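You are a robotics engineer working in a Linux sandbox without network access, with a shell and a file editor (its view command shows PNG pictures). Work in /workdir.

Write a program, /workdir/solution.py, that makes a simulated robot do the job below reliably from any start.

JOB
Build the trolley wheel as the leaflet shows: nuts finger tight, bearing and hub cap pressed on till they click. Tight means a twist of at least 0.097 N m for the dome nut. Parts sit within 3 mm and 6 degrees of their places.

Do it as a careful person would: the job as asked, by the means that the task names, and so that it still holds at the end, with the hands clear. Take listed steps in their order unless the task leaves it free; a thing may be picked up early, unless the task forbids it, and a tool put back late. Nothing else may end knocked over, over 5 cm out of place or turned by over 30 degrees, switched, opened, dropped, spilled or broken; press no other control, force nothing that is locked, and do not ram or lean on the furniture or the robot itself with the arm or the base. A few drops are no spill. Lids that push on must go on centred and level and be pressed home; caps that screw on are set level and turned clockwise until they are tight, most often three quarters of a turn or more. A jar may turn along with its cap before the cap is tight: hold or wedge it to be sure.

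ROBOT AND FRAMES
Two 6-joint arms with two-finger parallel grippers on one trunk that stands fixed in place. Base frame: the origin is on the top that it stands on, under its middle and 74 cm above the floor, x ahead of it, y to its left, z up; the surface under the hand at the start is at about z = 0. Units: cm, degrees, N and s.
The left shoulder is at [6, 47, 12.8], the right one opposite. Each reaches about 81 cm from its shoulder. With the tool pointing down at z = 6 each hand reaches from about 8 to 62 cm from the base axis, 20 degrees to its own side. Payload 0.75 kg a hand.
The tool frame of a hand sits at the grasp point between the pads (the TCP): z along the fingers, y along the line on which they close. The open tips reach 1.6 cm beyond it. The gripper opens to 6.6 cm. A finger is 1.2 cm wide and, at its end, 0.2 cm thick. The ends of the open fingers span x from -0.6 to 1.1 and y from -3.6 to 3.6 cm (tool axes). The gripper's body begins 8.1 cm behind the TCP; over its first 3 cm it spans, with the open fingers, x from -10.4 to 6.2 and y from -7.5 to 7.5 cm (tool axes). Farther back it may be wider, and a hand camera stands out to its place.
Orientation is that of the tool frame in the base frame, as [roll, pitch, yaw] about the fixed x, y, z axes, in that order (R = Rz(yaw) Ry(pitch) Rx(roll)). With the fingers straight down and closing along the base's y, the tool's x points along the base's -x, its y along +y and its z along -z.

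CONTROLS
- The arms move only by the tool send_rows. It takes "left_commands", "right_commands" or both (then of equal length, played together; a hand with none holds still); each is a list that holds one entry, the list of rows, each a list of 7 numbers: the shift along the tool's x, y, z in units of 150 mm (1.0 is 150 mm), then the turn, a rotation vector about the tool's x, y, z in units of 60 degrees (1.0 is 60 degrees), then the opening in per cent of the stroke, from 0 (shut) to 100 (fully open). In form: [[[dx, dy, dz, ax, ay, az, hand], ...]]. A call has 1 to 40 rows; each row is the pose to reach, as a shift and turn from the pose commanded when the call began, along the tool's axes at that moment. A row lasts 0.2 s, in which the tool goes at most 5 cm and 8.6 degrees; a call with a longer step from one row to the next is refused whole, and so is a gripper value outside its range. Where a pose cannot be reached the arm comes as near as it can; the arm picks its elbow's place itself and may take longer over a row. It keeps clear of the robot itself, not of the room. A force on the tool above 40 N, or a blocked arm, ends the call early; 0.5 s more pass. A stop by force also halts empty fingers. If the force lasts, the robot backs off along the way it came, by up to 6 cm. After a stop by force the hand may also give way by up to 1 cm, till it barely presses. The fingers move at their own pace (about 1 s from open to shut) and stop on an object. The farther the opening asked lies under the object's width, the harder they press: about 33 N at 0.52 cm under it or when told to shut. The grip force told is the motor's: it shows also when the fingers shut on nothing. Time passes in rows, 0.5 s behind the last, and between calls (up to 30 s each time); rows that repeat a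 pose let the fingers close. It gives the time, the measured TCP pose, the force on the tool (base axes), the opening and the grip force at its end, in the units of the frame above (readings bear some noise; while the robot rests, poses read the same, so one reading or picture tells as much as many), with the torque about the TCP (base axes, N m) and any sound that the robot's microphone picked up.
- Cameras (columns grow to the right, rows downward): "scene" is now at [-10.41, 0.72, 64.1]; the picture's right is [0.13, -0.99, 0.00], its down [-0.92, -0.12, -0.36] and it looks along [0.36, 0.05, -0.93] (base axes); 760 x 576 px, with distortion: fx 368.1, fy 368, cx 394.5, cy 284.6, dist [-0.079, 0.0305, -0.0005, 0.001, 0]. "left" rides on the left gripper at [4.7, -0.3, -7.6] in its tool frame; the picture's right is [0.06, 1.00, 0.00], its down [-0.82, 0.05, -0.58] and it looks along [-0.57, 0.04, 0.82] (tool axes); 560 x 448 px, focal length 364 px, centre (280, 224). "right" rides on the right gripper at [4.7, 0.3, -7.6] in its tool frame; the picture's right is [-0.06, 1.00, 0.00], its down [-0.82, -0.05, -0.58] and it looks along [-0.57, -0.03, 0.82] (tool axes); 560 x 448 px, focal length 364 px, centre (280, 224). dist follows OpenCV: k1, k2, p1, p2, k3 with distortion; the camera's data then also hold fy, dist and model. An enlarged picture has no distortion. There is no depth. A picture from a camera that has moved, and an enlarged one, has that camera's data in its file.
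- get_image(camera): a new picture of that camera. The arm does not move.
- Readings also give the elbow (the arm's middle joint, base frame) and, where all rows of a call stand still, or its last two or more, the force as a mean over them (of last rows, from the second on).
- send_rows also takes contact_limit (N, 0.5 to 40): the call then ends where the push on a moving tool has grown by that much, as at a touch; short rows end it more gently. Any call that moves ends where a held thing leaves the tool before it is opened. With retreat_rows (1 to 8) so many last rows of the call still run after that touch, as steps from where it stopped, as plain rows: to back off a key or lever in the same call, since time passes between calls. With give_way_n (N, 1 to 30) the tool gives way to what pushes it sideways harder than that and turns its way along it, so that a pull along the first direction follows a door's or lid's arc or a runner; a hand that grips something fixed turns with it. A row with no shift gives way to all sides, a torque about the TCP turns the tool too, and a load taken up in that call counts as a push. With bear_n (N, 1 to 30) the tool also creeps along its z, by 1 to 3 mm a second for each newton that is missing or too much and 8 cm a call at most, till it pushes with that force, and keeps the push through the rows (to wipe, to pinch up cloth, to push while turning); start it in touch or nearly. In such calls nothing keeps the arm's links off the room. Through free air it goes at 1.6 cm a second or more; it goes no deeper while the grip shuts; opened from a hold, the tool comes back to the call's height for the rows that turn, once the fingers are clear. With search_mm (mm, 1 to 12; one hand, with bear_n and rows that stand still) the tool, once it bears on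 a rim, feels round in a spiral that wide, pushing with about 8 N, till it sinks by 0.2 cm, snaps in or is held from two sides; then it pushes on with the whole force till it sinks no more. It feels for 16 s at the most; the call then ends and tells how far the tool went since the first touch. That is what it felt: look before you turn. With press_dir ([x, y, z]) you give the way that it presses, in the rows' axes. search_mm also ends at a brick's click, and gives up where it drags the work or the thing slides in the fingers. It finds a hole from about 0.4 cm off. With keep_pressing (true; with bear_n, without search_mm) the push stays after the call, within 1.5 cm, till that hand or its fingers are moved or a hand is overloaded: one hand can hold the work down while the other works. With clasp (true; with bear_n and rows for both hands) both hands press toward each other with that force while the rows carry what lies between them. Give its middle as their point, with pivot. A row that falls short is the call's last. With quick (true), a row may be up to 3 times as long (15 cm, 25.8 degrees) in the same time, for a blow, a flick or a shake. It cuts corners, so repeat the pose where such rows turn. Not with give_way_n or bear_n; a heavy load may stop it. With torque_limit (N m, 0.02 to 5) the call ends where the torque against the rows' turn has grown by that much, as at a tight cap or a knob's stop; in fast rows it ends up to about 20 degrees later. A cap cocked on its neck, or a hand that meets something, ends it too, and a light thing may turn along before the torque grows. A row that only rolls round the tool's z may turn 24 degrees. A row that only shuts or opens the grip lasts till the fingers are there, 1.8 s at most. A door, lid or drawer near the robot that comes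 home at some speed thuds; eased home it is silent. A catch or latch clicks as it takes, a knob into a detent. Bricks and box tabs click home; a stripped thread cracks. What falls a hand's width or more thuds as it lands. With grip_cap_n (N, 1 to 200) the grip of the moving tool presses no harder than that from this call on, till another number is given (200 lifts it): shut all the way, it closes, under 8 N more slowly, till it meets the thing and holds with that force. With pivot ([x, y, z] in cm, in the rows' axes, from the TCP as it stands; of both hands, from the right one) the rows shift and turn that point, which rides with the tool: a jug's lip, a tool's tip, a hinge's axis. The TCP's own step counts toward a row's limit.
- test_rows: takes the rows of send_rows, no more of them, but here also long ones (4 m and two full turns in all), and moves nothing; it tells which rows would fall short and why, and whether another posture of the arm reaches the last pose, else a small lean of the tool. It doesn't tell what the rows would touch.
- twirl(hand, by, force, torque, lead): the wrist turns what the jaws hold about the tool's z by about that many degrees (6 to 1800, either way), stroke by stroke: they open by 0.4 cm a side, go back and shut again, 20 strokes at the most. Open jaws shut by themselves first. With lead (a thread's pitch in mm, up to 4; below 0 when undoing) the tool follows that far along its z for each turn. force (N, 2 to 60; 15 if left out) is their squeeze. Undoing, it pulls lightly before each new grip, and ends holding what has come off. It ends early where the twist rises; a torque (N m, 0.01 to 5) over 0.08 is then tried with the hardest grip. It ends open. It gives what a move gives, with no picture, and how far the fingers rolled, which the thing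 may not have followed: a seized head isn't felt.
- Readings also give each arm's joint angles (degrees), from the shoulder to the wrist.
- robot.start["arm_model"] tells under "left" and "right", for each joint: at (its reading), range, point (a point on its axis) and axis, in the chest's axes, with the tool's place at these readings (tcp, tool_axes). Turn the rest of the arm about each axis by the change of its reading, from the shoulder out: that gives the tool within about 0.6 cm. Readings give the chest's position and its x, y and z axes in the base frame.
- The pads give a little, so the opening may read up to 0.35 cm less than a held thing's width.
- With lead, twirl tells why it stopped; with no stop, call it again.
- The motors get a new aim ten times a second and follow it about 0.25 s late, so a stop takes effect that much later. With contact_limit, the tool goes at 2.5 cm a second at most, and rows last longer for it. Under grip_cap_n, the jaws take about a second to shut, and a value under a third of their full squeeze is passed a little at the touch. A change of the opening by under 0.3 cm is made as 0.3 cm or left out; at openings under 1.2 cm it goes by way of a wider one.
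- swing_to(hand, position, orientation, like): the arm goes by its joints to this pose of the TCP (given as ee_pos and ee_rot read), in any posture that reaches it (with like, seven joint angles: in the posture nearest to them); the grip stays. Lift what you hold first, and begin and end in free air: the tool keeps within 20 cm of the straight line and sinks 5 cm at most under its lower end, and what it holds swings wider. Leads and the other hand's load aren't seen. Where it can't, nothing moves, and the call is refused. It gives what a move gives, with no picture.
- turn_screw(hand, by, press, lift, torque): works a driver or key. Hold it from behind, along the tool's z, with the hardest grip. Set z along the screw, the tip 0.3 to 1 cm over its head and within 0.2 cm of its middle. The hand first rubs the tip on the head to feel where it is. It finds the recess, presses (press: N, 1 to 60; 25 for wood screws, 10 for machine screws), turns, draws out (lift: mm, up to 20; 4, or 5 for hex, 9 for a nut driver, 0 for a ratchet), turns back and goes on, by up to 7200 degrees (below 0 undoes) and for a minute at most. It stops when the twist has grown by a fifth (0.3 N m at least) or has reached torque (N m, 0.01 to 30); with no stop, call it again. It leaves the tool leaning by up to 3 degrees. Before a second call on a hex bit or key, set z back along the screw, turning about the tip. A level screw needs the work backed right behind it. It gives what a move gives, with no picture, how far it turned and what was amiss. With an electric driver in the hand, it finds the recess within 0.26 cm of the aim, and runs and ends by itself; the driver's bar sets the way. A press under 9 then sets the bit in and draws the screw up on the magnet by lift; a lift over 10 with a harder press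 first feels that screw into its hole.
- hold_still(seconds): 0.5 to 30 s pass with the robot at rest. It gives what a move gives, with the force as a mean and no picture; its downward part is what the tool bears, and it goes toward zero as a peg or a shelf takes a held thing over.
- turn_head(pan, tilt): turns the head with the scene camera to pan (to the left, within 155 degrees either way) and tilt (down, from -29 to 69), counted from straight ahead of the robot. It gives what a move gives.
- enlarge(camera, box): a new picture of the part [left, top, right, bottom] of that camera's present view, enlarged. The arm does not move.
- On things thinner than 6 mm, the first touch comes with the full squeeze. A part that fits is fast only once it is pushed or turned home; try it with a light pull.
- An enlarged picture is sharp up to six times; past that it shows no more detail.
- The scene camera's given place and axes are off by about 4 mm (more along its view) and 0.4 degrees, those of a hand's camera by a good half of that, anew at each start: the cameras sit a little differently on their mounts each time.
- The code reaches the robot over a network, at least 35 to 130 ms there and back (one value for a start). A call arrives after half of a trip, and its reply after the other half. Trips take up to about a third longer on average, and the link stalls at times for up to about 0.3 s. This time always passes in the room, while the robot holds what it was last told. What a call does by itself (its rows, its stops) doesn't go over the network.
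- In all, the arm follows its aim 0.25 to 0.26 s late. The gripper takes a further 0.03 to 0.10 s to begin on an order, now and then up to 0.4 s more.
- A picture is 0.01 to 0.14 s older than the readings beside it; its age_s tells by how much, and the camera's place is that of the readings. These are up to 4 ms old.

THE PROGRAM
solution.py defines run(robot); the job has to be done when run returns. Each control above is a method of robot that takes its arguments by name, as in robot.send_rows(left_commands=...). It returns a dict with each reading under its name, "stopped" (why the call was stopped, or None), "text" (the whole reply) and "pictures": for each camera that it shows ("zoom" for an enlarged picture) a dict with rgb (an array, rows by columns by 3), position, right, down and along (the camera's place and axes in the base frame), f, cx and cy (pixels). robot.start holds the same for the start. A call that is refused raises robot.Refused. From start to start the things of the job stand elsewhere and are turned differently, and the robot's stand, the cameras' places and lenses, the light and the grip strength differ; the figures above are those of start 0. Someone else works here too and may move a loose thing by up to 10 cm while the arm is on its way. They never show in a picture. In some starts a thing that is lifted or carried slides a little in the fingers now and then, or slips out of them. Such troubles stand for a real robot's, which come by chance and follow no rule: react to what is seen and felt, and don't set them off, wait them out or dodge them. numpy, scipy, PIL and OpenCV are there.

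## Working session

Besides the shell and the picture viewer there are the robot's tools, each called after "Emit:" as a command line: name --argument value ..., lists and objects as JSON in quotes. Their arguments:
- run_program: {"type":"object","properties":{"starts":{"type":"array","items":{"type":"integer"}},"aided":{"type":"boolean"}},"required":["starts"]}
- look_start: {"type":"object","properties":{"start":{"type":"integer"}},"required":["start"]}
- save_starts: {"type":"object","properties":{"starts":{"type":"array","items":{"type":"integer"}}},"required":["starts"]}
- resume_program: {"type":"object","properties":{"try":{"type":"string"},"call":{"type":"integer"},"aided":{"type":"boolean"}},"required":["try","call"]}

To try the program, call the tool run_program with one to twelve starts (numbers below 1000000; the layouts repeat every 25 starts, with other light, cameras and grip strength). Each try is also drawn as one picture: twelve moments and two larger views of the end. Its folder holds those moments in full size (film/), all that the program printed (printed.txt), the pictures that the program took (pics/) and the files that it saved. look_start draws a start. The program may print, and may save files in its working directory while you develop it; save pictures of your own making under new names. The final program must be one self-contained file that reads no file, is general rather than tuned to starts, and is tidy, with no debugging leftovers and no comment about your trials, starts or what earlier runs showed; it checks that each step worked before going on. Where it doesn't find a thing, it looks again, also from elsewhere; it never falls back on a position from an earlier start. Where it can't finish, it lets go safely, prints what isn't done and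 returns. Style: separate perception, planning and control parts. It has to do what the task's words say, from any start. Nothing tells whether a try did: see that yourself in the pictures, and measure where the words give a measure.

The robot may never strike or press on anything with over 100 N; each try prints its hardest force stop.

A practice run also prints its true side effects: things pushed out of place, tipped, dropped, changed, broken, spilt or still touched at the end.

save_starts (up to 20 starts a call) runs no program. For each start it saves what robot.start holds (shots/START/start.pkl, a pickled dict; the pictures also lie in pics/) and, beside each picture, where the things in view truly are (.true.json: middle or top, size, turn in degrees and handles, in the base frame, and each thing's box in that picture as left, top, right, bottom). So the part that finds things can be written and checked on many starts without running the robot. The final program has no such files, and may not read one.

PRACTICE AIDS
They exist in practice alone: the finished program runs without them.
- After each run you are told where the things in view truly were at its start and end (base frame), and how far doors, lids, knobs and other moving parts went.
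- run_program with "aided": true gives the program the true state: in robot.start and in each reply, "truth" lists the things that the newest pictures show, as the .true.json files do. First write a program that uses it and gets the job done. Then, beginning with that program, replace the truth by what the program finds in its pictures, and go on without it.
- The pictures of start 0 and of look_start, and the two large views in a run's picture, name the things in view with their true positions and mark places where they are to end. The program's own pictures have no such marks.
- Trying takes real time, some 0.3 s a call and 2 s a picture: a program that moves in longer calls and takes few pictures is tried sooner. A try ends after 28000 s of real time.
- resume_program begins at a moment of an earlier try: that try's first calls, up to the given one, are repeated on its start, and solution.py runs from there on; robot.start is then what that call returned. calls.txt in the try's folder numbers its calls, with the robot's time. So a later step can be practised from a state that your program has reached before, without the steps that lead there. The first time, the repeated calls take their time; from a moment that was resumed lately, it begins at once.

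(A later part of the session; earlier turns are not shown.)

```bash
cd /workdir && cat src/b_edges.py src/c_parts.py src/d_find.py
```

```text
# ======================================================================================
# Perception: pictures and edge fitting
# ======================================================================================
class Picture:
    """One picture with its camera. `camera` is the camera's pose in the base frame."""

    def __init__(self, data):
        self.rgb = np.asarray(data["rgb"], np.float32)
        self.height, self.width = self.rgb.shape[:2]
        self.focal = np.array([data["f"], data.get("fy", data["f"])], float)
        self.centre = np.array([data["cx"], data["cy"]], float) - 0.5
        self.dist = data.get("dist")
        u, _, v = np.linalg.svd(np.c_[data["right"], data["down"], data["along"]])
        self.camera = pose(data["position"], u @ v)
        self.hidden = np.zeros((self.height, self.width), np.float32)
        self._channels = {}

    def project(self, points):
        """Pixels of points given in the camera's frame."""
        depth = np.maximum(points[..., 2:], 0.5)
        xy = np.clip(points[..., :2] / depth, -3, 3)
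        if self.dist is not None:
            k1, k2, p1, p2, k3 = self.dist
            x, y = xy[..., 0], xy[..., 1]
            r2 = x * x + y * y
            gain = 1 + r2 * (k1 + r2 * (k2 + r2 * k3))
            xy = np.stack([x * gain + 2 * p1 * x * y + p2 * (r2 + 2 * x * x),
                           y * gain + p1 * (r2 + 2 * y * y) + 2 * p2 * x * y], -1)
        return xy * self.focal + self.centre

    def pixels(self, points):
        """Pixels of points given in the base frame."""
        return self.project(apply(inverse(self.camera), points))

    def shows(self, pixels, margin=1.0):
        u, v = pixels[..., 0], pixels[..., 1]
        inside = (u > margin) & (u < self.width - 1 - margin) & (v > margin) & (v < self.height - 1 - margin)
        return inside & (sample(self.hidden, pixels) < 0.01)

    def hide(self, points):
        """Marks the outline of points in the camera's frame as blocked from view."""
        hull = cv2.convexHull(self.project(points).astype(np.float32))
        cv2.fillConvexPoly(self.hidden, np.round(hull).astype(np.int32), 1.0)

    def channel(self, name):
        if name not in self._channels:
            r, g, b = cv2.split(cv2.GaussianBlur(self.rgb, (0, 0), 0.7))
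            self._channels[name] = {
                "R": lambda: r,
                "grey": lambda: (r + g + b) / 3,
                "red": lambda: r - (g + b) / 2,
                "yellow": lambda: (r + g) / 2 - b,
                "blue": lambda: b - 0.6 * r,
                "log": lambda: 100 * np.log((r + g + b) / 3 + 20),
            }[name]()
        return self._channels[name]


def sample(image, pixels):
    shape = pixels.shape[:-1]
    grid = np.asarray(pixels, np.float32).reshape(-1, shape[-1], 2)
    values = cv2.remap(image, grid[..., 0], grid[..., 1], cv2.INTER_LINEAR, borderMode=cv2.BORDER_REPLICATE)
    return values.reshape(shape + image.shape[2:])


class Edge:
    """Points along an edge of a part. `sign` tells whether `channel` rises (1) or falls (-1)
    towards `outward`; 0 takes either."""

    def __init__(self, points, along, outward, channel, sign, weight=1.0):
        self.points, self.along, self.outward = points, along, outward
        self.channel, self.sign, self.weight = channel, sign, weight

    def only(self, keep):
        return Edge(self.points[keep], self.along[keep], self.outward[keep], self.channel, self.sign, self.weight)


def spokes(count):
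    angle = (np.arange(count) + 0.5) * 2 * np.pi / count
    return np.c_[np.cos(angle), np.sin(angle), np.zeros(count)]


def circle(centre, radius, channel, sign, count=32, weight=1.0):
    out = spokes(count)
    return Edge(np.asarray(centre) + radius * out, np.cross(UP, out), out, channel, sign, weight)


def outline(eye, profile, channel, sign, count=96, weight=1.0):
    """The silhouette of a turned part with a convex (radius, height) profile, seen from `eye`."""
    out = spokes(count)
    radius, height = np.asarray(profile, float).T
    slope = (radius - (out @ eye)[:, None]) / np.maximum(eye[2] - height, 0.1)
    pick = slope.argmax(1)
    points = out * radius[pick, None] + UP * height[pick, None]
    return Edge(points, np.cross(UP, out), out, channel, sign, weight)


def segment(start, end, outward, channel, sign, count=8, weight=1.0):
    start, end = np.asarray(start, float), np.asarray(end, float)
    share = ((np.arange(count) + 0.5) / count)[:, None]
    along = (end - start) / np.linalg.norm(end - start)
    return Edge(start + share * (end - start), np.tile(along, (count, 1)), np.tile(outward, (count, 1)),
                channel, sign, weight)


def match_edge(picture, place, edge, reach):
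    """Looks across an edge, `reach` pixels each way, for where the picture has it.
    Gives the points in view, their pixels as found, the normals and the edge's contrast there."""
    pixels = picture.project(apply(place, edge.points))
    along = picture.project(apply(place, edge.points + 0.01 * edge.along)) - pixels
    outward = picture.project(apply(place, edge.points + 0.01 * edge.outward)) - pixels
    normal = along[:, ::-1] * [1, -1] / (np.linalg.norm(along, axis=1, keepdims=True) + 1e-9)
    normal *= np.sign((normal * outward).sum(1, keepdims=True))
    offsets = np.arange(-reach - 1.0, reach + 1.01, 0.5)
    line = pixels[:, None] + offsets[:, None] * normal[:, None]
    side = normal[:, None, ::-1] * [1, -1]
    image = picture.channel(edge.channel)
    values = (sample(image, line - side) + sample(image, line) + sample(image, line + side)) / 3
    rise = values[:, 2:] - values[:, :-2]
    rise = rise * edge.sign if edge.sign else np.abs(rise)
    peak = (rise[:, 1:-1] >= rise[:, 2:]) & (rise[:, 1:-1] >= rise[:, :-2])
    merit = np.where(peak, rise[:, 1:-1], 0) * (1 - 0.5 * (offsets[2:-2] / (reach + 0.5)) ** 2)
    best = merit.argmax(1) + 1
    rows = np.arange(len(best))
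    before, top, after = rise[rows, best - 1], rise[rows, best], rise[rows, best + 1]
    shift = offsets[best + 1] + 0.25 * np.clip((before - after) / np.minimum(before - 2 * top + after, -1e-6), -2, 2)
    found = pixels + shift[:, None] * normal
    seen = picture.shows(pixels, 2) & picture.shows(found, 2)
    contrast = np.where(merit.max(1) > 0, top, 0)
    return edge.points[seen], found[seen], normal[seen], contrast[seen]


class Fit:
    """A part as fitted in a picture: `place` is its pose in the camera's frame, `share` the part
    of its edge points in view that were found, `count` their number."""

    def __init__(self, picture, place, share, count):
        self.picture, self.place, self.share, self.count = picture, place, share, count

    @property
    def pose(self):
        return self.picture.camera @ self.place


def fit_edges(picture, guess, edges_of, leeway, reach, faint=3.0):
    """Refines the pose `guess` (camera frame) of a part whose edges, for an eye at some point in the
    part's frame, are given by `edges_of`. `leeway` is how far the guess may be off along and about
    the part's axes (cm, degrees); `reach` is how far edges are first sought (cm)."""
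    leeway = np.r_[leeway[:3], np.radians(leeway[3:])]
    scale = picture.focal[0] / np.linalg.norm(guess[:3, 3])
    reaches = [max(2.0, reach * scale)]
    while reaches[-1] > 2.0:
        reaches.append(max(2.0, reaches[-1] * 0.6))
    step, share, count = np.zeros(6), 0.0, 0
    for pixels in [reaches[0]] + reaches + [2.0]:
        place = guess @ nudge(step)
        edges = [edge for edge in edges_of(inverse(place)[:3, 3]) if len(edge.points)]
        matches = [match_edge(picture, place, edge, round(pixels)) for edge in edges]
        if sum(len(match[0]) for match in matches) < 12:
            return Fit(picture, place, 0.0, 0)
        points, found, normal, contrast = (np.concatenate(column) for column in zip(*matches))
        trust = np.concatenate([edge.weight * np.clip(match[3] / (3 * faint), 0, 1) * (match[3] > faint)
                                for edge, match in zip(edges, matches)])

        def misses(at):
            return ((picture.project(apply(guess @ nudge(at), points)) - found) * normal).sum(1)

        for _ in range(4):
            miss = misses(step)
            slope = np.stack([(misses(step + 1e-4 * axis) - miss) / 1e-4 for axis in np.eye(6)], 1)
            weight = trust / (1 + (miss / (0.25 * pixels)) ** 2) ** 2 / (0.5 * pixels) ** 2
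            step = step - np.linalg.solve(slope.T @ (weight[:, None] * slope) + np.diag(leeway ** -2),
                                          slope.T @ (weight * miss) + step / leeway ** 2)
        good = (np.abs(misses(step)) < 1.0) & (contrast > faint)
        share, count = float(good.mean()), int(good.sum())
    return Fit(picture, guess @ nudge(step), share, count)


# ======================================================================================
# Perception: the parts' shapes. Each part's frame is at the middle of its underside.
# ======================================================================================
RIM_FACE = 2.6
STUD_TOP = 6.0
STUD_PLACES = [3.9 * direction(90 * k) for k in range(4)]
HOLE_PLACES = [3.3 * direction(90 * k + 45) for k in range(4)]


def studded_edges(eye):
    edges = [circle(place + 2.5 * UP, 0.86, "R", 1) for place in HOLE_PLACES]
    edges.append(circle(2.5 * UP, 0.75, "R", 1))
    edges += [circle(place + STUD_TOP * UP, 0.29, "grey", 0, 12, 0.3) for place in STUD_PLACES]
    edges.append(outline(eye, [(5.8, 0.1), (5.8, 0.75)], "red", -1, weight=0.5))
    return edges


def outer_edges(eye):
    edges = [circle(place + RIM_FACE * UP, 0.85, "R", 1) for place in HOLE_PLACES]
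    edges += [circle(place + RIM_FACE * UP, 0.435, "R", 1, 20) for place in STUD_PLACES]
    edges.append(outline(eye, [(5.8, 1.8), (5.8, 2.42), (5.58, 2.6)], "red", -1))
    return edges


# ======================================================================================
# Perception: finding parts
# ======================================================================================
def plane_grid(centre, height, half, step):
    ticks = np.arange(-round(half / step), round(half / step) + 1) * step
    x, y = np.meshgrid(ticks + centre[0], ticks + centre[1])
    return np.stack([x, y, np.full_like(x, height)], -1)


def top_view(picture, image, grid):
    """`image` as it lies on a plane grid, and where the picture shows that plane."""
    pixels = picture.pixels(grid)
    return sample(image, pixels), picture.shows(pixels)


def best_match(view, seen, template, least_seen=0.4):
    """Slides a template (NaN: any value) over the seen part of a view.
    Gives the best correlation and its row and column in the view."""
    used = np.isfinite(template).astype(np.float32)
    pattern = np.nan_to_num(template).astype(np.float32)
    seen = seen.astype(np.float32)
    view = (view - view.mean()).astype(np.float32) * seen

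    def slide(image, kernel):
        return cv2.filter2D(image, -1, kernel, borderType=cv2.BORDER_CONSTANT)

    count = np.maximum(slide(seen, used), 1)
    view_sum, pattern_sum = slide(view, used), slide(seen, pattern)
    view_spread = np.maximum(slide(view * view, used) - view_sum ** 2 / count, 0) + 4 * count
    pattern_spread = np.maximum(slide(seen, pattern * pattern) - pattern_sum ** 2 / count, 0) + 1e-3 * count
    score = (slide(view, pattern) - view_sum * pattern_sum / count) / np.sqrt(view_spread * pattern_spread)
    score *= (count / used.sum()) ** 0.25 * (count > least_seen * used.sum())
    spot = np.unravel_index(score.argmax(), score.shape)
    return float(score[spot]), spot


def discs(half, step, rings):
    """A template painted with (centre, radius, value) discs, later ones on top."""
    grid = plane_grid((0, 0), 0, half, step)
    template = np.full(grid.shape[:2], np.nan, np.float32)
    for centre, radius, value in rings:
        template[np.hypot(grid[..., 0] - centre[0], grid[..., 1] - centre[1]) < radius] = value
    return template


def rim_guesses(picture, near, level, spread, small_holes, lifts):
    """Upright poses at which the hole pattern of a rim half, standing at height `level`, fits."""
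    step, guesses = 0.15, []
    for lift in lifts:
        grid = plane_grid(near, level + lift + RIM_FACE, spread + 5, step)
        view, seen = top_view(picture, picture.channel("red"), grid)
        for yaw in np.arange(0, 90, 7.5):
            rings = [((0, 0), 4.6, 1.0), ((0, 0), 1.9, np.nan)]
            rings += [(turn_z(yaw) @ place, 0.85, 0.0) for place in HOLE_PLACES]
            rings += [(turn_z(yaw) @ place, *((0.44, 0.0) if small_holes else (0.9, np.nan))) for place in STUD_PLACES]
            score, spot = best_match(view, seen, discs(4.6, step, rings))
            guesses.append((score, standing(grid[spot] - RIM_FACE * UP, yaw)))
    return [guess for _, guess in sorted(guesses, key=lambda pair: -pair[0])]


def best_fit(picture, guesses, edges_of, leeway, reach, good=0.8):
    best = None
    for guess in guesses:
        fit = fit_edges(picture, inverse(picture.camera) @ guess, edges_of, leeway, reach)
        if best is None or fit.count > best.count:
            best = fit
        if best.share > good:
            break
    return best
```

```bash
cd /workdir && cat src/e_hand.py src/f_kin.py src/g_arm.py
```

```text
# ======================================================================================
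# Perception: where a hand and its camera truly are
# ======================================================================================
def finger_edges(width, tips):
    """The fingers' silhouette in the tool's frame, as the hand's camera sees it."""
    edges = []
    for side in (-1, 1):
        mirror, shift, inward = np.array([1, side, 1]), np.array([0, width / 2, 0]), [0, -side, 0]
        lines = [((0.973, 0.292, 1.4), (1.376, 1.149, -0.6), [1, 0, 0], 14),
                 ((-0.139, 0.031, 1.3), (-1.707, 0.466, -3.0), inward, 28)]
        if tips:
            lines.append(((0.72, 0.011, 1.597), (-0.1, 0.002, 1.557), inward, 10))
        edges += [segment((start + shift) * mirror, (end + shift) * mirror, out, "log", 1, count)
                  for start, end, out, count in lines]
    return edges


def fit_fingers(picture, mount, width):
    """The tool's pose in the camera's frame, from a picture of the open fingers."""
    leeway = (0.25, 0.25, 0.3, 0.2, 0.2, 0.2)
    rough = fit_edges(picture, inverse(mount), lambda eye: finger_edges(width, False), leeway, 0.6)
    return fit_edges(picture, rough.place, lambda eye: finger_edges(width, True), leeway, 0.1)


def hide_fingers(picture, mount, width):
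    finger = [(1.0, -0.08, 1.7), (-0.3, -0.08, 1.7), (1.05, 0.35, 1.6), (2.25, 2.7, -4.1), (-2.7, 0.55, -5.5),
              (-2.7, 6.0, -5.5)]
    carriage = [(2.7, 0.2, -4.2), (2.7, 9.0, -4.2), (0.5, 0.2, -6.0), (0.5, 9.0, -6.0)]
    for side in (-1, 1):
        for body in (finger, carriage):
            picture.hide(apply(inverse(mount), (np.array(body) + [0, width / 2, 0]) * [1, side, 1]))


class Calibration:
    """A Kalman filter for what the readings of an arm leave out. It learns from parts that stand
    upright at a known height, and from one part being seen again at the same spot."""

    OFFSET, SAG, LEVEL, MOUNT, SPOT = slice(0, 6), slice(6, 12), 12, slice(13, 19), slice(19, 22)

    def __init__(self, chain, mount):
        self.chain, self.given_mount = chain, mount
        self.state = np.zeros(22)
        self.spread = np.diag(np.r_[np.radians([0.8, 1.2, 1.2, 2, 2, 1.5]), np.radians([0, 1, 1, 0, 1, 0]), 0.15,
                                    0.04, 0.03, 0.05, np.radians([0.2] * 3), 0, 0, 0] ** 2)
        self.drift = np.diag(np.r_[np.radians([0.02, 0.03, 0.03, 0.05, 0.05, 0.03]), np.zeros(6), 0.015,
                                   np.zeros(9)] ** 2)

    def offsets(self, angles, state):
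        tool, points, axes = self.chain.frames(angles)
        levers = (np.cross((tool[:3, 3] + points[4]) / 2 - points, -UP) * axes).sum(1) / 50
        return state[self.OFFSET] + state[self.SAG] * levers

    def tool(self, angles, state=None):
        state = self.state if state is None else state
        return raised(self.chain.forward(angles + self.offsets(angles, state)), state[self.LEVEL])

    def mount(self, state=None):
        return nudge((self.state if state is None else state)[self.MOUNT]) @ self.given_mount

    def angles_for(self, goal, near):
        """The readings at which the tool truly is at `goal`, or None."""
        angles = self.chain.solve(raised(goal, -self.state[self.LEVEL]), near)
        return None if angles is None else angles - self.offsets(angles, self.state)

    def learn(self, angles, place, level, depth_error, flat, again):
        """Takes in a part seen at `place` (camera frame) whose underside is at height `level`.
        `flat` says that the fit also tells tilt and yaw; `again` that it was the last part seen."""

        def misses(state):
            part = self.tool(angles, state) @ self.mount(state) @ place
            x, y, yaw = state[self.SPOT]
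            return np.r_[part[:3, 3] - [x, y, level], part[:2, 2], np.radians(wrap(yaw_of(part) - np.degrees(yaw), 90))]

        camera = self.tool(angles) @ self.mount()
        part = camera @ place
        if not again or np.linalg.norm(misses(self.state)[:2]) > 1.5:
            self.state[self.SPOT] = [part[0, 3], part[1, 3], np.radians(yaw_of(part))]
            self.spread[self.SPOT, :] = self.spread[:, self.SPOT] = 0
            self.spread[self.SPOT, self.SPOT] = np.diag([25.0, 25.0, 1.0])
        self.spread += self.drift
        ray = (part[:3, 3] - camera[:3, 3]) * depth_error
        noise = np.diag(np.r_[[0.025] * 3, np.radians([0.25] * 3) if flat else [1e3] * 3] ** 2)
        noise[:3, :3] += np.outer(ray, ray)
        miss = misses(self.state)
        slope = np.stack([(misses(self.state + 1e-5 * axis) - miss) / 1e-5 for axis in np.eye(22)], 1)
        weight = np.linalg.inv(slope @ self.spread @ slope.T + noise)
        surprise = float(miss @ weight @ miss)
        note("learn", miss[:3], np.degrees(miss[3:]), round(surprise, 1))
        if surprise > 40:
            return again and self.learn(angles, place, level, depth_error, flat, False)
        gain = self.spread @ slope.T @ weight
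        self.state -= gain @ miss
        self.spread -= gain @ slope @ self.spread
        return True


# ======================================================================================
# Control: an arm's kinematics
# ======================================================================================
class Chain:
    """The six joints of an arm. Angles are in radians."""

    def __init__(self, model, chest):
        self.used = [k for k, axis in enumerate(model["axis"]) if np.linalg.norm(axis) > 0.5]
        self.zero = np.radians(model["at"])[self.used]
        self.low, self.high = np.radians(model["range"])[self.used].T
        self.points = apply(chest, np.array(model["point"])[self.used])
        axes = np.array(model["axis"])[self.used] @ chest[:3, :3].T
        self.axes = axes / np.linalg.norm(axes, axis=1, keepdims=True)
        u, _, v = np.linalg.svd(np.transpose(model["tool_axes"]))
        self.tool = chest @ pose(model["tcp"], u @ v)

    def frames(self, angles):
        """The tool's pose, and the joints' points and axes."""
        moved, points, axes = np.eye(4), [], []
        for point, axis, rotation in zip(self.points, self.axes, turn(self.axes * (angles - self.zero)[:, None])):
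            points.append(moved[:3, :3] @ point + moved[:3, 3])
            axes.append(moved[:3, :3] @ axis)
            moved = moved @ pose(point - rotation @ point, rotation)
        return moved @ self.tool, np.array(points), np.array(axes)

    def forward(self, angles):
        return self.frames(angles)[0]

    def jacobian(self, angles):
        tool, points, axes = self.frames(angles)
        return np.c_[np.cross(axes, tool[:3, 3] - points), axes].T

    def solve(self, goal, angles):
        """The angles near the given ones that put the tool at `goal`; None if there are none."""
        scale = np.array([1, 1, 1, 20, 20, 20])
        for _ in range(60):
            miss = difference(goal, self.forward(angles)) * scale
            if np.abs(miss).max() < 1e-3:
                return angles
            slope = self.jacobian(angles) * scale[:, None]
            step = np.linalg.solve(slope.T @ slope + 0.05 * np.eye(6), slope.T @ miss)
            angles = angles + step / max(1.0, np.abs(step).max() / 0.4)
        return None


# ======================================================================================
# Control: moving an arm whose joints are soft and stick
# ======================================================================================
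FULL_OPENING = 6.6
TIP = 1.58                    # the fingertips lie this far beyond the tool's origin
MAST = np.array([-4.0, 0.0])  # where the mast passes the height of a travelling gripper
MAST_ROOM = 16.0


class Failure(Exception):
    """A step that could not be done."""


def straight(start, goal, pace):
    """Poses on the straight way to `goal`, at most `pace` cm and 6 degrees apart."""
    step = difference(goal, start)
    count = int(np.ceil(max(np.linalg.norm(step[:3]) / pace, np.degrees(np.linalg.norm(step[3:])) / 6, 0.5)))
    return [pose(start[:3, 3] + step[:3] * k / count, turn(step[3:] * k / count) @ start[:3, :3])
            for k in range(1, count + 1)]


def clear_of_mast(position):
    away = position[:2] - MAST
    return np.r_[MAST + away * max(1.0, MAST_ROOM / np.linalg.norm(away)), position[2]]


class Arm:
    """One arm. Its goals are true poses of the tool; it turns them into commands that allow for the
    calibration and for how far each joint trails its command in either direction."""

    def __init__(self, robot, side):
        start = robot.start
        self.robot, self.side = robot, side
        self.chain = Chain(start["arm_model"][side], pose(start["chest position"], np.transpose(start["chest axes"])))
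        self.shoulder = self.chain.points[1]
        self.told_mount = inverse(self.chain.tool) @ Picture(start["pictures"][side]).camera
        self.calibration = Calibration(self.chain, self.told_mount)
        self.fingers_fitted = False
        self.extra_trail = {1: np.zeros(6), -1: np.zeros(6)}
        self.opening = FULL_OPENING
        self.aim = None           # the commanded joint angles; None when the robot has changed them
        self.read(start)

    # ---- readings ----
    def read(self, reply):
        self.reply = reply
        self.width = reply[self.side + "_width"]
        joints = np.radians(reply[self.side + "_joint angles"])[self.chain.used]
        rotation = Rotation.from_euler("xyz", reply[self.side + "_ee_rot"], degrees=True).as_matrix()
        angles = self.chain.solve(pose(reply[self.side + "_ee_pos"], rotation), joints)
        self.angles = joints if angles is None else angles
        return reply

    @property
    def tool(self):
        return self.calibration.tool(self.angles)

    def bearing(self, position):
        return heading(np.asarray(position)[:2] - self.shoulder[:2])

    def reach(self, position):
        return flat_distance(position, self.shoulder)

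    def look(self, box=None):
        """A picture from the hand's camera, with its true pose and the fingers masked."""
        if box is None:
            picture = Picture(self.robot.get_image(camera=self.side)["pictures"][self.side])
        else:
            picture = Picture(self.robot.enlarge(camera=self.side, box=box)["pictures"]["zoom"])
        angles = self.chain.solve(picture.camera @ inverse(self.told_mount), self.angles)
        self.angles = self.angles if angles is None else angles
        if not self.fingers_fitted and box is None and self.width > FULL_OPENING - 0.2:
            fit = fit_fingers(picture, self.told_mount, self.width)
            note("fingers", self.side, fit.share, difference(inverse(fit.place), self.told_mount))
            if fit.share > 0.75:
                self.calibration.given_mount, self.fingers_fitted = inverse(fit.place), True
        picture.camera = self.tool @ self.calibration.mount()
        hide_fingers(picture, self.calibration.mount(), self.width)
        return picture

    # ---- commands ----
    def trail(self, angles, way):
        """How far each joint's command must lead it while it turns in the direction `way`."""
        reach = self.reach(self.chain.forward(angles)[:3, 3])
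        usual = ([0.2, 0.6 - 0.017 * reach, 0.1, 0.1, 0.1, 0.2] if way > 0 else
                 [-0.2, -0.05 * reach, -0.65, -0.1, -0.22, -0.2])
        return np.radians(usual) + self.extra_trail[way]

    def rows(self, aims, opening):
        """Rows that lead through the given commanded joint angles."""
        start = self.chain.forward(self.aim)
        poses = [self.chain.forward(aim) for aim in aims]
        return [self.row(inverse(start) @ each, opening) for each in poses]

    @staticmethod
    def row(step, opening):
        return [*map(float, step[:3, 3] / 15), *map(float, np.degrees(rotvec_of(step[:3, :3])) / 60),
                float(np.clip(100 * opening / FULL_OPENING, 0, 100))]

    def send(self, rows, **options):
        return self.read(self.robot.send_rows(**{self.side + "_commands": [rows]}, **options))

    def take_command(self):
        """Gives the arm a known command where it stands. Only for free air."""
        aim = self.angles + (self.trail(self.angles, 1) + self.trail(self.angles, -1)) / 2
        goal = self.chain.forward(aim)
        like = np.zeros(7)
        like[self.chain.used] = np.degrees(aim)
        try:
            self.read(self.robot.swing_to(hand=self.side, position=goal[:3, 3].tolist(), like=like.tolist(),
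                                          orientation=Rotation.from_matrix(goal[:3, :3]).as_euler("xyz", degrees=True).tolist()))
        except self.robot.Refused:
            note("swing refused")
        self.aim = aim

    def plan(self, path):
        """The joint angles along a path of true poses, or None where one is out of reach."""
        angles, result = self.angles, []
        for goal in path:
            angles = self.calibration.angles_for(goal, angles)
            if angles is None or np.any(angles < self.chain.low + 0.05) or np.any(angles > self.chain.high - 0.05):
                return None
            result.append(angles)
        return result

    def follow(self, path, opening=None, free=True, **options):
        """Moves through a list of true poses, one row each. `free` says that nothing is touched on
        the way, so that the move tells how far the joints trail."""
        if self.aim is None:
            self.take_command()
        self.opening = self.opening if opening is None else opening
        targets = self.plan(path)
        if targets is None:
            raise Failure("a pose is out of the %s arm's reach" % self.side)
        aims, before = [], self.angles
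        lead, heading_of = self.aim - self.angles, np.zeros(6)
        for target in targets:
            step = target - before
            wanted = np.where(step > 0, self.trail(target, 1), self.trail(target, -1))
            change = (wanted - lead) * np.minimum(1, np.abs(step) / np.radians(0.08))
            lead = lead + change
            heading_of = np.where(heading_of * step > 0, heading_of + step, np.where(np.abs(step) > 2e-4, step, heading_of))
            if np.abs(change).max() > np.radians(0.5):
                aims.append(before + lead)
            aims.append(target + lead)
            before = target
        aims = self.within_row_limits(aims) + aims[-1:]
        for first in range(0, len(aims), 20):
            reply = self.send(self.rows(aims[first:first + 20], self.opening), **options)
            if reply["stopped"] or "short" in reply["text"]:
                note("stopped", reply["stopped"], reply["text"].split("clock")[0], reply["text"].split("chest axes")[-1][50:])
                self.aim = None
                return False
            self.aim = aims[first:first + 20][-1]
        note("moved", self.side, self.tool[:3, 3], difference(self.tool, path[-1])[:3], np.degrees(self.aim - self.angles), np.degrees(heading_of))
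        if free:
            for way in (1, -1):
                error = self.aim - self.angles - self.trail(self.angles, way)
                self.extra_trail[way] += 0.5 * np.clip(error, -0.02, 0.02) * (heading_of * way > np.radians(0.25))
        return True

    def within_row_limits(self, aims):
        result, before = [], self.aim
        for aim in aims:
            step = difference(self.chain.forward(aim), self.chain.forward(before))
            count = int(np.ceil(max(np.linalg.norm(step[:3]) / 4.5, np.degrees(np.linalg.norm(step[3:])) / 8, 0.5)))
            result += [before + (aim - before) * k / count for k in range(1, count + 1)]
            before = aim
        return result

    def move(self, goal, pace=2.5, **options):
        return self.follow(straight(self.tool, goal, pace), **options)

    def lift(self, height, pace=1.0, **options):
        return self.move(raised(self.tool, height), pace, **options)

    def grip(self, opening, **options):
        """Opens or shuts the fingers where the hand is."""
        self.opening = opening
        return self.send([self.row(np.eye(4), opening)] * 2, **options)

    def settle(self, goal, tolerance=0.06, run_up=1.5, tries=6):
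        """Comes to rest at `goal`, taking a run-up from above as often as the joints stick short of it."""
        side = np.cross(UP, direction(self.bearing(goal[:3, 3])))
        for _ in range(tries):
            start = pose(run_up * (UP + 0.25 * side - 0.2 * np.cross(side, UP))) @ goal
            if not (self.move(start) and self.follow(straight(start, goal, 0.5))):
                return False
            miss = difference(self.tool, goal)
            if np.linalg.norm(miss[:2]) < tolerance and abs(miss[2]) < 2.5 * tolerance:
                break
        return True

    def route(self, goal, height):
        """A way to `goal`: up to `height`, round the shoulder and clear of the mast, then down."""
        start = self.tool
        ends = [pose(np.r_[end[:2, 3], max(end[2, 3], height)], end[:3, :3]) for end in (start, goal)]
        outer = [pose(clear_of_mast(end[:3, 3]), end[:3, :3]) for end in ends]
        polar, leans = [], []
        for end in outer:
            bearing = self.bearing(end[:3, 3])
            polar.append([bearing, self.reach(end[:3, 3]), end[2, 3], wrap(facing_of(end) - bearing)])
            leans.append(rotvec_of(turn_z(-facing_of(end)) @ end[:3, :3] @ np.diag([-1.0, 1.0, -1.0])))
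        first, change = np.array(polar[0]), np.diff(polar, axis=0)[0]
        corners = [start, ends[0], outer[0]]
        count = int(np.ceil(max(abs(change[0]) / 3, abs(change[1]) / 2.5, abs(change[3]) / 6, 1)))
        for share in np.arange(1, count + 1) / count:
            bearing, reach, z, twist = first + share * change
            position = clear_of_mast(np.r_[self.shoulder[:2], z] + reach * direction(bearing))
            lean = turn(leans[0] + share * (leans[1] - leans[0]))
            corners.append(pose(position, turn_z(bearing + twist) @ lean @ np.diag([-1.0, 1.0, -1.0])))
        corners += [ends[1], goal]
        path = []
        for before, after in zip(corners, corners[1:]):
            if np.abs(difference(after, before)).max() > 1e-3:
                path += straight(before, after, 3.0)
        return path or [goal]

    def travel(self, goal, height=15.0, **options):
        return self.follow(self.route(goal, height), **options)
```

```bash
cd /workdir && cat dev/x1.py dev/z_dev.py dev/lib.py dev/build.py dev/hough.py dev/geo.py; cat runs/009_start0/notes.txt; ls runs runs/009_start0
```

```text
def see_rim(arm,near,outer,level=0,again=False,box=None,spread=3):
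    p=arm.look(box); ed=outer_edges if outer else studded_edges
    f=best_fit(p,rim_guesses(p,near,level,spread,outer,(-1,0,1))[:4],ed,(1,1,2,6,6,6),0.4)
    note('rim',arm.side,f.share,f.count); arm.calibration.learn(arm.angles,f.place,level,0.003,True,again)
    p.camera=arm.tool@arm.calibration.mount(); keep(picture=p,tag='rim',place=f.place)
    note('   at',f.pose[:3,3],yaw_of(f.pose),tilt_of(f.pose)); return standing([*f.pose[:2,3],level],yaw_of(f.pose))
def viewpose(arm,target,facing,dist,pitch,aim=20):
    R=pointing_down((0,0,0),facing,pitch); ray=np.array([-np.sin(np.radians(aim)),0,np.cos(np.radians(aim))])
    return pose(np.asarray(target)-R[:3,:3]@(arm.told_mount[:3,3]+ray*dist),R[:3,:3])
def experiment(robot):
    T={}
    for t in robot.start['truth']: T.setdefault(t['name'],np.array(t['centre']))
    side='right' if T['outer rim half'][1]<0 else 'left'
    m=Arm(robot,side); h=Arm(robot,'left' if side=='right' else 'right')
    c=T['studded rim half']; ty=T['trolley tyre']
    h.travel(viewpose(h,c,h.bearing(c),22,0),20); W=see_rim(h,c,False)
    h.travel(viewpose(h,c,h.bearing(c)*.3,18,0),10); W=see_rim(h,c,False,again=True)
    off=W[:3,3]-[c[0],c[1],0]; ty=ty+off
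    for d,pi,dy in ((26,0,0),(26,-25,0),(26,-25,50),(28,0,-50)):
        try: h.travel(viewpose(h,ty,h.bearing(ty)+dy,d,pi),15)
        except Failure: continue
        keep(picture=h.look(),tag='tyre',at=ty)
    # grip direction
    sg=np.sign(h.shoulder[1]); want=h.bearing(W[:3,3])+180
    gd=want+wrap(yaw_of(W)+45-want,90)
    g0=h.bearing(ty)+180+ (0 if h.reach(ty)>32 else -sg*70)
    def grip_pose(c,g,z): return pointing_down(np.r_[c[:2],z]+7.42*direction(g),g-sg*90)
    h.travel(grip_pose(ty,g0,10),14); h.settle(grip_pose(ty,g0,8),0.2); keep(picture=h.look(),tag='pre')
    h.move(grip_pose(ty,g0,3.0+TIP),0.6); keep(picture=h.look(),tag='pre')
    h.grip(0); note('width',h.width,h.tool[:3,3])
    h.lift(9); robot.get_image(camera='scene'); note(truth(robot,'trolley tyre'),h.width,h.reply[h.side+'_force'])
    m.travel(viewpose(m,c,m.bearing(c),22,0),20); Wm=see_rim(m,c,False)
    m.travel(viewpose(m,c+[0,0,1],m.bearing(c),34,-20),20); Wm=see_rim(m,c,False,again=True); Wm=see_rim(m,c,False,again=True,box=[140,10,420,234])
    h.travel(grip_pose(W[:3,3],gd,3+TIP+9),14); keep(picture=m.look([110,0,450,272]),tag='held',at=Wm)
    h.settle(grip_pose(W[:3,3],gd,3+TIP+6.5),0.15); keep(picture=m.look([110,0,450,272]),tag='held',at=Wm); keep(picture=h.look(),tag='holder')
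    note(truth(robot,'trolley tyre'),truth(robot,'studded rim half'))
    for z in (3,2,1,0.2):
        h.move(grip_pose(W[:3,3],gd,3+TIP+z),0.5,free=False); keep(picture=m.look([110,0,450,272]),tag='held',at=Wm)
        note(z,truth(robot,'trolley tyre'),truth(robot,'studded rim half'),h.reply[h.side+'_force'])
    h.grip(6.2); h.lift(8);  keep(picture=m.look([110,0,450,272]),tag='held',at=Wm)
    note(truth(robot,'trolley tyre'),truth(robot,'studded rim half'))
import pickle,time,traceback
np.set_printoptions(precision=2,suppress=True,linewidth=200)
_LOG=[None,None,0]
def note(*a):
    if _LOG[0]: print(f'[{_LOG[2]}]',*[round(float(x),2) if isinstance(x,(float,np.floating)) else x for x in a],file=_LOG[0],flush=True)
_KEEP=[]
def keep(**k):
    if 'picture' in k:
        p=k.pop('picture'); k['pic']=dict(rgb=p.rgb.astype('u1'),focal=p.focal,centre=p.centre,camera=p.camera,dist=p.dist,hidden=np.packbits(p.hidden>0))
    k['call']=_LOG[2]; _KEEP.append(k)
class Spy:
    def __init__(s,r): s._r=r; s.start=r.start; s.Refused=r.Refused; s.truth=r.start.get('truth')
    def __getattr__(s,n):
        f=getattr(s._r,n)
        def g(**k):
            try: r=f(**k)
            except s.Refused as e: note('REFUSED',n,e); raise
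            _LOG[2]+=1
            if r.get('truth'): s.truth=r['truth']
            extra=[l for l in r['text'].split('\n') if not l.startswith(('clock','left_','right_','chest','head pan','left joints','right joints','taken','every row')) and 'times; it has' not in l]
            if extra and n!='test_rows': note('TEXT',n,{a:b for a,b in k.items() if 'commands' not in a},extra)
            return r
        return g
def truth(robot,name): return [t for t in robot.truth if t['name']==name]
def devrun(robot,f):
    _LOG[0]=open('notes.txt','w'); t=time.time()
    try: f(Spy(robot))
    except Exception: note(traceback.format_exc()); print(traceback.format_exc()[-600:])
    note('real',time.time()-t,'cpu',time.process_time())
    pickle.dump(_KEEP,open('keep.pkl','wb'))
import glob,pickle,sys
for _f in sorted(glob.glob('/workdir/src/[a-y]_*.py')): exec(compile(open(_f).read(),_f,'exec'))
sys.path.insert(0,'/workdir/dev')
from mont import mont
np.set_printoptions(precision=2,suppress=True,linewidth=170)
def draw(pic,place=None,edges_of=None,k=1,im=None,col=(0,255,0)):
    if im is None:
        im=pic.rgb[...,::-1].copy(); im[...,0]+=60*pic.hidden
        im=cv2.resize(np.clip(im,0,255).astype('u1'),None,fx=k,fy=k,interpolation=cv2.INTER_CUBIC)
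    if place is not None:
        for e in edges_of(inverse(place)[:3,3]):
            for u in pic.project(apply(place,e.points)): cv2.circle(im,tuple(int(v) for v in np.round(((u+.5)*k-.5)*16)),12,col,-1,cv2.LINE_AA,4)
    return im
def toolpose(r,h): return pose(r[h+'_ee_pos'],Rotation.from_euler('xyz',r[h+'_ee_rot'],degrees=True).as_matrix())
def plot(x,y,c=None,title='',W=560,H=150,line=True):
    x,y=np.asarray(x,float),np.asarray(y,float); im=np.full((H,W,3),255,'u1'); lo,hi=y.min(),y.max()+1e-6
    px=45+(x-x.min())/(np.ptp(x)+1e-9)*(W-55); py=H-10-(y-lo)/(hi-lo)*(H-22)
    for v in np.linspace(lo,hi,4):
        yy=int(H-10-(v-lo)/(hi-lo)*(H-22)); cv2.line(im,(45,yy),(W,yy),(220,220,220)); cv2.putText(im,f'{v:.2f}',(0,yy+4),0,.4,(0,0,0))
    if line: cv2.polylines(im,[np.c_[px,py].astype('i4')],False,(150,150,150))
    for i in range(len(x)): cv2.circle(im,(int(px[i]),int(py[i])),3,(0,0,0) if c is None else c[i],-1)
    cv2.putText(im,title+f' [{x.min():.1f}..{x.max():.1f}]',(60,10),0,.4,(0,100,0)); return im
def note(*a): pass
def keep(**k): pass
def unpic(d):
    p=Picture.__new__(Picture); p.rgb=d['rgb'].astype('f4'); p.height,p.width=p.rgb.shape[:2]; p.focal=d['focal'];p.centre=d['centre'];p.camera=d['camera'];p.dist=d['dist'];p._channels={}
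    p.hidden=np.unpackbits(d['hidden'])[:p.height*p.width].reshape(p.height,p.width).astype('f4'); return p
def kept(run):
    K=pickle.load(open(glob.glob(f'/workdir/runs/{run}*')[0]+'/keep.pkl','rb'))
    for k in K:
        if 'pic' in k: k['pic']=unpic(k['pic'])
    return K
import glob,sys,re
src=''.join(open(f).read() for f in sorted(glob.glob('/workdir/src/[a-y]_*.py')))
mode=sys.argv[1]
if mode=='final':
    src=''.join(l for l in src.splitlines(True) if not re.match(r'\s*(note|keep)\(',l)).rstrip()+'\n'
else:
    src+=open('/workdir/dev/z_dev.py').read()
    src+=open(mode).read() if mode!='dev' else 'experiment=run\n'
    src+='\ndef run(robot): devrun(robot,experiment)\n'
compile(src,'solution.py','exec'); open('/workdir/solution.py','w').write(src)
from geo import *
def hough(V,rr,zz,cxy=(0,0),ch=None):
    acc=np.zeros((len(zz),len(rr)),'f4'); a=np.arange(90)*2*np.pi/90
    for p,T in V:
        f=p['rgb'].astype('f4'); f=np.log(f+25)
        gx=cv2.Sobel(cv2.GaussianBlur(f,(0,0),.8),-1,1,0); gy=cv2.Sobel(cv2.GaussianBlur(f,(0,0),.8),-1,0,1)
        G=np.minimum(np.sqrt((gx**2+gy**2).sum(2)),0.8).astype('f4')
        R,Z=np.meshgrid(rr,zz)
        for t in a:
            X=np.stack([cxy[0]+R*np.cos(t),cxy[1]+R*np.sin(t),Z],-1)
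            acc+=samp(G,proj(p,ap(T,X)))
    return acc
def show(acc,rr,zz,k=2):
    from scipy.ndimage import maximum_filter,gaussian_filter
    h=acc-gaussian_filter(acc,10)
    m=(maximum_filter(h,11)==h); ys,xs=np.nonzero(m); o=np.argsort(-h[ys,xs])[:16]
    print([(float(round(rr[xs[i]],2)),float(round(zz[ys[i]],2)),int(h[ys[i],xs[i]])) for i in o])
    im=cv2.applyColorMap(np.clip(255*(acc-acc.min())/(acc.max()-acc.min()),0,255).astype('u1')[::-1],cv2.COLORMAP_INFERNO)
    return cv2.resize(im,None,fx=k,fy=k)
if __name__=='__main__':
    from mont import mont
    ims=[]
    for n in 'os':
        V=pickle.load(open(f'/tmp/V{n}.pkl','rb'))
        V=[(v[0],v[1]) for i,v in enumerate(V) if v[0]['f']>400 and not (n=='s' and i==7)]
        rr=np.arange(.3,6.2,.01);zz=np.arange(-.4,4.4,.01)
        ims.append(show(hough(V,rr,zz),rr,zz,1))
        if n=='s':
            for c in ring(3.7,0,0,0)[:2]:
                rr=np.arange(.1,.7,.01);zz=np.arange(2,6.6,.01); show(hough(V,rr,zz,c[:2]),rr,zz)
    mont(ims,2,1)
import pickle,numpy as np,cv2,sys
from scipy.spatial.transform import Rotation as Rot
from scipy.optimize import least_squares
sys.path.insert(0,'dev')
def camT(p):
    T=np.eye(4); M=np.c_[p['right'],p['down'],p['along']]; u,s,v=np.linalg.svd(M); T[:3,:3]=u@v; T[:3,3]=p['position']; return T
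def proj(p,X): return np.stack([p['f']*X[...,0]/X[...,2]+p['cx'],p['f']*X[...,1]/X[...,2]+p['cy']],-1)
def ap(T,X): return X@T[:3,:3].T+T[:3,3]
def exp(v):
    T=np.eye(4);T[:3,:3]=Rot.from_rotvec(v[:3]).as_matrix();T[:3,3]=v[3:];return T
def circ(c,n=48):
    a=np.arange(n)*2*np.pi/n
    return np.c_[c[0]+c[3]*np.cos(a),c[1]+c[3]*np.sin(a),np.full(n,c[2])],np.c_[-np.sin(a),np.cos(a),0*a]
def ring(r,z,rad,ph): return [(r*np.cos(a),r*np.sin(a),z,rad) for a in np.radians(ph+90*np.arange(4))]
def samp(im,uv): return cv2.remap(im,uv[...,0].astype('f4'),uv[...,1].astype('f4'),cv2.INTER_LINEAR,borderMode=cv2.BORDER_REPLICATE)
def search(p,im,T,X,t,w,sign):
    uv=proj(p,ap(T,X)); d=proj(p,ap(T,X+0.01*t))-uv; o=proj(p,ap(T,X+0.01*np.c_[t[:,1],-t[:,0],t[:,2]]))-uv
    n=np.c_[d[:,1],-d[:,0]]; n/=np.linalg.norm(n,axis=1)[:,None]; n*=np.sign((n*o).sum(1))[:,None]
    s=np.arange(-w,w+.01,.5); pr=samp(im,uv[:,None]+s[None,:,None]*n[:,None])
    g=(pr[:,2:]-pr[:,:-2]); g=np.abs(g) if sign==0 else g*sign
    i=np.clip(g.argmax(1),1,g.shape[1]-2); k=np.arange(len(i)); a,b,c=g[k,i-1],g[k,i],g[k,i+1]
    off=s[i+1]+.5*np.clip(.5*(a-c)/np.minimum(a-2*b+c,-1e-6),-1,1)
    H,W=im.shape; ok=(uv[:,0]>w)&(uv[:,0]<W-w)&(uv[:,1]>w)&(uv[:,1]<H-w)
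    return uv+off[:,None]*n,n,b*ok
def coarse(p,z,c0,holes):
    T=np.linalg.inv(camT(p)); g=np.arange(-100,101)*.1
    X=np.stack([*np.meshgrid(g+c0[0],g+c0[1]),np.full((201,201),z)],-1)
    f=p['rgb'].astype('f4'); red=np.clip((f[...,0]-np.maximum(f[...,1],f[...,2])-40)/50,0,1)*np.clip((f[...,0]-120)/50,0,1)
    top=samp(red,proj(p,ap(T,X))); best=(-9,)
    gx,gy=np.meshgrid(np.arange(-48,49)*.1,np.arange(-48,49)*.1)
    for y in range(0,90,5):
        c,s=np.cos(np.radians(y)),np.sin(np.radians(y)); x_,y_=c*gx+s*gy,-s*gx+c*gy
        t=np.zeros_like(gx)
        for h in holes:
            d=np.hypot(x_-h[0],y_-h[1]); t+=-1.*(d<h[3])+0.8*((d>h[3])&(d<h[3]*1.5))
        m=cv2.matchTemplate(top,t.astype('f4'),cv2.TM_CCORR); _,v,_,l=cv2.minMaxLoc(m)
        if v>best[0]: best=(v,y,g[l[0]+48]+c0[0],g[l[1]+48]+c0[1])
    O=exp(np.r_[0,0,np.radians(best[1]),best[2],best[3],0])
    return T@O
def draw(p,T,cs,k=2):
    im=cv2.resize(p['rgb'][...,::-1],None,fx=k,fy=k,interpolation=cv2.INTER_CUBIC)
    for c in cs:
        for u in proj(p,ap(T,circ(c,60 if c[3]>2 else 20)[0])): cv2.circle(im,tuple(np.round(((u+.5)*k-.5)*16).astype(int)),14,(0,255,0),-1,cv2.LINE_AA,4)
    return im
[3] moved left [13.98 -1.64 16.11] [ 0.04  0.05 -0.05] [ 0.25 -2.54  0.13 -0.04 -0.37  0.29] [80.87 -0.54  8.24  0.1  -7.7  -0.3 ]
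[4] fingers left 1.0 [-0.02  0.14 -0.2  -0.   -0.    0.  ]
[4] rim left 0.92 271
[4] learn [ 0.    0.   -0.18] [-1.75 -1.03  0.  ] 1.0
[4]    at [13.71 -4.35  0.02] 17.11 0.03
[5] moved left [12.91 -3.56 12.45] [-0.03 -0.03  0.05] [ 0.22  0.03 -1.05 -0.2   0.22  0.35] [ 1.56  4.44 -0.88 -1.97 -3.9  58.75]
[6] rim left 0.94 267
[6] learn [-0.07 -0.14 -0.  ] [-0.31 -0.17 -0.04] 5.3
[6]    at [13.37 -4.55  0.  ] 16.41 0.19
[7] moved left [14.13 29.73 19.17] [ 0.24  0.02 -0.25] [ 0.3  -1.39 -0.11  0.02  0.45  0.39] [-16.84 -64.31  67.47  -0.46   7.31 -58.27]
[9] moved left [11.17 35.91 16.15] [-0.03 -0.01  0.04] [-0.88 -0.73  0.02  0.6   0.01 -0.64] [ -3.73 -36.96  22.91   2.41 -11.18  -3.98]
[11] moved left [ 4.6  29.32 16.08] [-0.3   0.05 -0.04] [-0.32  0.   -0.58 -0.07  0.02 -0.24] [ 59.59  35.83 -12.8    1.01   9.76 114.06]
[14] moved left [17.71 29.96 21.29] [ 0.1   0.03 -0.  ] [-0.07  0.23 -0.76 -0.15  0.31 -0.01] [ -65.62   12.97  -16.93   -2.97   14.55 -169.79]
[17] moved left [20.57 31.06 10.01] [0.01 0.11 0.01] [-0.04  0.15  0.07 -0.11 -0.31 -0.11] [ -7.57   7.64  16.59   0.   -24.2   62.25]
[18] moved left [20.7  31.45  9.55] [0.06 0.03 0.05] [-0.03 -1.12  0.05  0.03 -0.14  0.11] [-0.8  -0.15  1.2   0.02 -1.34 -1.13]
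[19] moved left [20.57 30.99  8.05] [0.01 0.04 0.05] [ 0.02  0.38 -0.01  0.15 -0.17  0.02] [ 1.12  2.43  1.39  0.07 -3.65  1.22]
[21] moved left [20.56 30.92  4.55] [-0.   -0.03 -0.03] [ 0.05  0.08  0.13 -0.09 -0.25 -0.11] [ 0.08  4.94  3.67  0.   -8.54  0.07]
[23] width 5.17 [20.57 31.02  4.5 ]
[24] moved left [20.4  31.26 13.23] [-0.17  0.24 -0.27] [-0.03 -1.5  -1.11  0.33 -0.07  0.07] [  0.    -9.98 -11.29   0.    21.27  -0.09]
[25] [{'name': 'trolley tyre', 'centre': [15.2, 26.5, 10.9], 'size': [20.0, 20.0, 5.0], 'yaw': -78.0, 'tilt': 7, 'foot_top_z': [6.8, 15.1]}] 5.07 [1.7, -0.7, -13.6]
[28] moved right [13.71 -7.36 16.  ] [-0.04 -0.13 -0.1 ] [ 0.18  0.06 -0.3   0.09 -0.08 -0.07] [ 70.99  18.93   6.34   0.04 -20.01  -8.33]
[29] fingers right 0.95 [ 0.16 -0.19 -0.14 -0.    0.    0.  ]
[29] rim right 0.93 282
[29] learn [ 0.    0.   -0.06] [-3.75 -1.45  0.  ] 4.7
[29]    at [12.63 -4.44  0.08] 20.62 0.07
[30] moved right [ 11.52 -19.12  24.77] [-0.   -0.08  0.24] [-0.41 -1.15  0.05  0.25 -0.31 -0.35] [ -0.34 -36.35  30.28  -3.11 -16.84  -0.69]
[31] rim right 0.86 262
[31] learn [ 0.17  0.02 -0.36] [-0.59 -0.11 -0.32] 7.2
[31]    at [12.87 -4.1  -0.04] 19.7 0.19
[32] rim right 0.77 233
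[32] learn [ 0.01 -0.06 -0.02] [-0.16  0.32 -0.14] 1.9
[32]    at [12.85 -4.16  0.01] 19.48 0.19
[33] moved left [17.07  2.16 12.74] [ 0.14  0.2  -0.84] [ 0.15 -1.16 -0.13  0.12 -0.43  0.02] [28.54 46.45  0.6  -0.1  -0.74 46.2 ]
[35] moved left [17.25  2.37 11.83] [ 0.03  0.03 -0.75] [-0.06 -3.69  0.21  0.19 -0.65 -0.17] [-0.3  -1.14  2.09  0.17 -2.29 -0.44]
[36] moved left [16.97  2.07 10.87] [ 0.05  0.11 -0.21] [ 0.13 -0.79 -0.17  0.2  -0.4   0.  ] [ 0.49  0.94  1.22  0.06 -2.55  0.35]
[38] [{'name': 'trolley tyre', 'centre': [14.0, -4.1, 8.6], 'size': [20.0, 20.0, 5.0], 'yaw': -60.0, 'tilt': 7, 'foot_top_z': [4.7, 12.6]}] [{'name': 'studded rim half', 'centre': [14.0, -4.4, 3.0], 'size': [11.6, 11.6, 6.0], 'yaw': -72.0, 'tilt': 0, 'foot_top_z': [0.0, 6.0]}]
[39] moved left [16.91  1.99  7.48] [-0.01  0.03 -0.1 ] [ 0.09 -0.79 -0.18  0.19 -0.33 -0.06] [ 0.    1.92  3.46  0.   -5.63  0.  ]
[40] 3 [{'name': 'trolley tyre', 'centre': [13.9, -4.2, 5.3], 'size': [20.0, 20.0, 5.0], 'yaw': -61.0, 'tilt': 7, 'foot_top_z': [1.3, 9.2]}] [{'name': 'studded rim half', 'centre': [14.0, -4.4, 3.0], 'size': [11.6, 11.6, 6.0], 'yaw': -72.0, 'tilt': 0, 'foot_top_z': [0.0, 6.0]}] [0.8, -0.7, -0.4]
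[41] moved left [17.09  1.8   6.8 ] [ 0.17 -0.16  0.22] [ 0.12 -0.59  0.14  0.34 -0.21 -0.27] [-0.03  0.64  0.79  0.05 -1.48  0.  ]
[42] 2 [{'name': 'trolley tyre', 'centre': [14.0, -4.4, 4.6], 'size': [20.0, 20.0, 5.0], 'yaw': -61.0, 'tilt': 7, 'foot_top_z': [0.4, 8.9]}] [{'name': 'studded rim half', 'centre': [14.0, -4.4, 3.0], 'size': [11.6, 11.6, 6.0], 'yaw': -72.0, 'tilt': 0, 'foot_top_z': [0.0, 6.0]}] [1.0, -2.5, 2.9]
[43] moved left [17.16  1.81  5.81] [ 0.23 -0.15  0.23] [ 0.26 -0.6   0.18  0.34 -0.26 -0.88] [ 0.08  0.88  1.03  0.18 -1.34 -0.21]
[44] 1 [{'name': 'trolley tyre', 'centre': [14.1, -4.4, 3.7], 'size': [20.0, 20.0, 5.0], 'yaw': -61.0, 'tilt': 10, 'foot_top_z': [-1.1, 8.5]}] [{'name': 'studded rim half', 'centre': [13.9, -4.3, 3.0], 'size': [11.6, 11.6, 6.0], 'yaw': -72.0, 'tilt': 0, 'foot_top_z': [0.0, 6.0]}] [2.3, -3.5, 7.4]
[45] moved left [17.13  1.78  5.54] [ 0.21 -0.18  0.76] [ 0.24  0.08  0.14  0.31 -0.41 -1.03] [ 0.16  0.76  0.85  0.2  -1.06 -0.8 ]
[46] 0.2 [{'name': 'trolley tyre', 'centre': [14.1, -4.5, 3.5], 'size': [20.0, 20.0, 5.0], 'yaw': -60.0, 'tilt': 8, 'foot_top_z': [-1.0, 8.1]}] [{'name': 'studded rim half', 'centre': [13.9, -4.3, 3.0], 'size': [11.6, 11.6, 6.0], 'yaw': -72.0, 'tilt': 0, 'foot_top_z': [0.0, 6.0]}] [1.6, -1.7, 8.6]
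[48] moved left [16.84  1.73 13.82] [-0.13 -0.06  0.66] [ 0.01 -2.26 -1.09 -0.05  0.39  0.09] [ 0.   -4.55 -8.61  0.   13.17  0.  ]
[49] [{'name': 'trolley tyre', 'centre': [14.1, -4.5, 3.5], 'size': [20.0, 20.0, 5.0], 'yaw': -60.0, 'tilt': 8, 'foot_top_z': [-1.0, 8.0]}] [{'name': 'studded rim half', 'centre': [13.9, -4.4, 3.0], 'size': [11.6, 11.6, 6.0], 'yaw': -71.0, 'tilt': 0, 'foot_top_z': [0.0, 6.0]}]
[49] real 73.54 cpu 2.18
runs:
002_start0
003_start0
004_start3
004_start4
005_start1
005_start2
006_start2
007_start2
008_start0
009_start0

runs/009_start0:
calls.txt
film
film.png
keep.pkl
notes.txt
pics
printed.txt
solution.py
```

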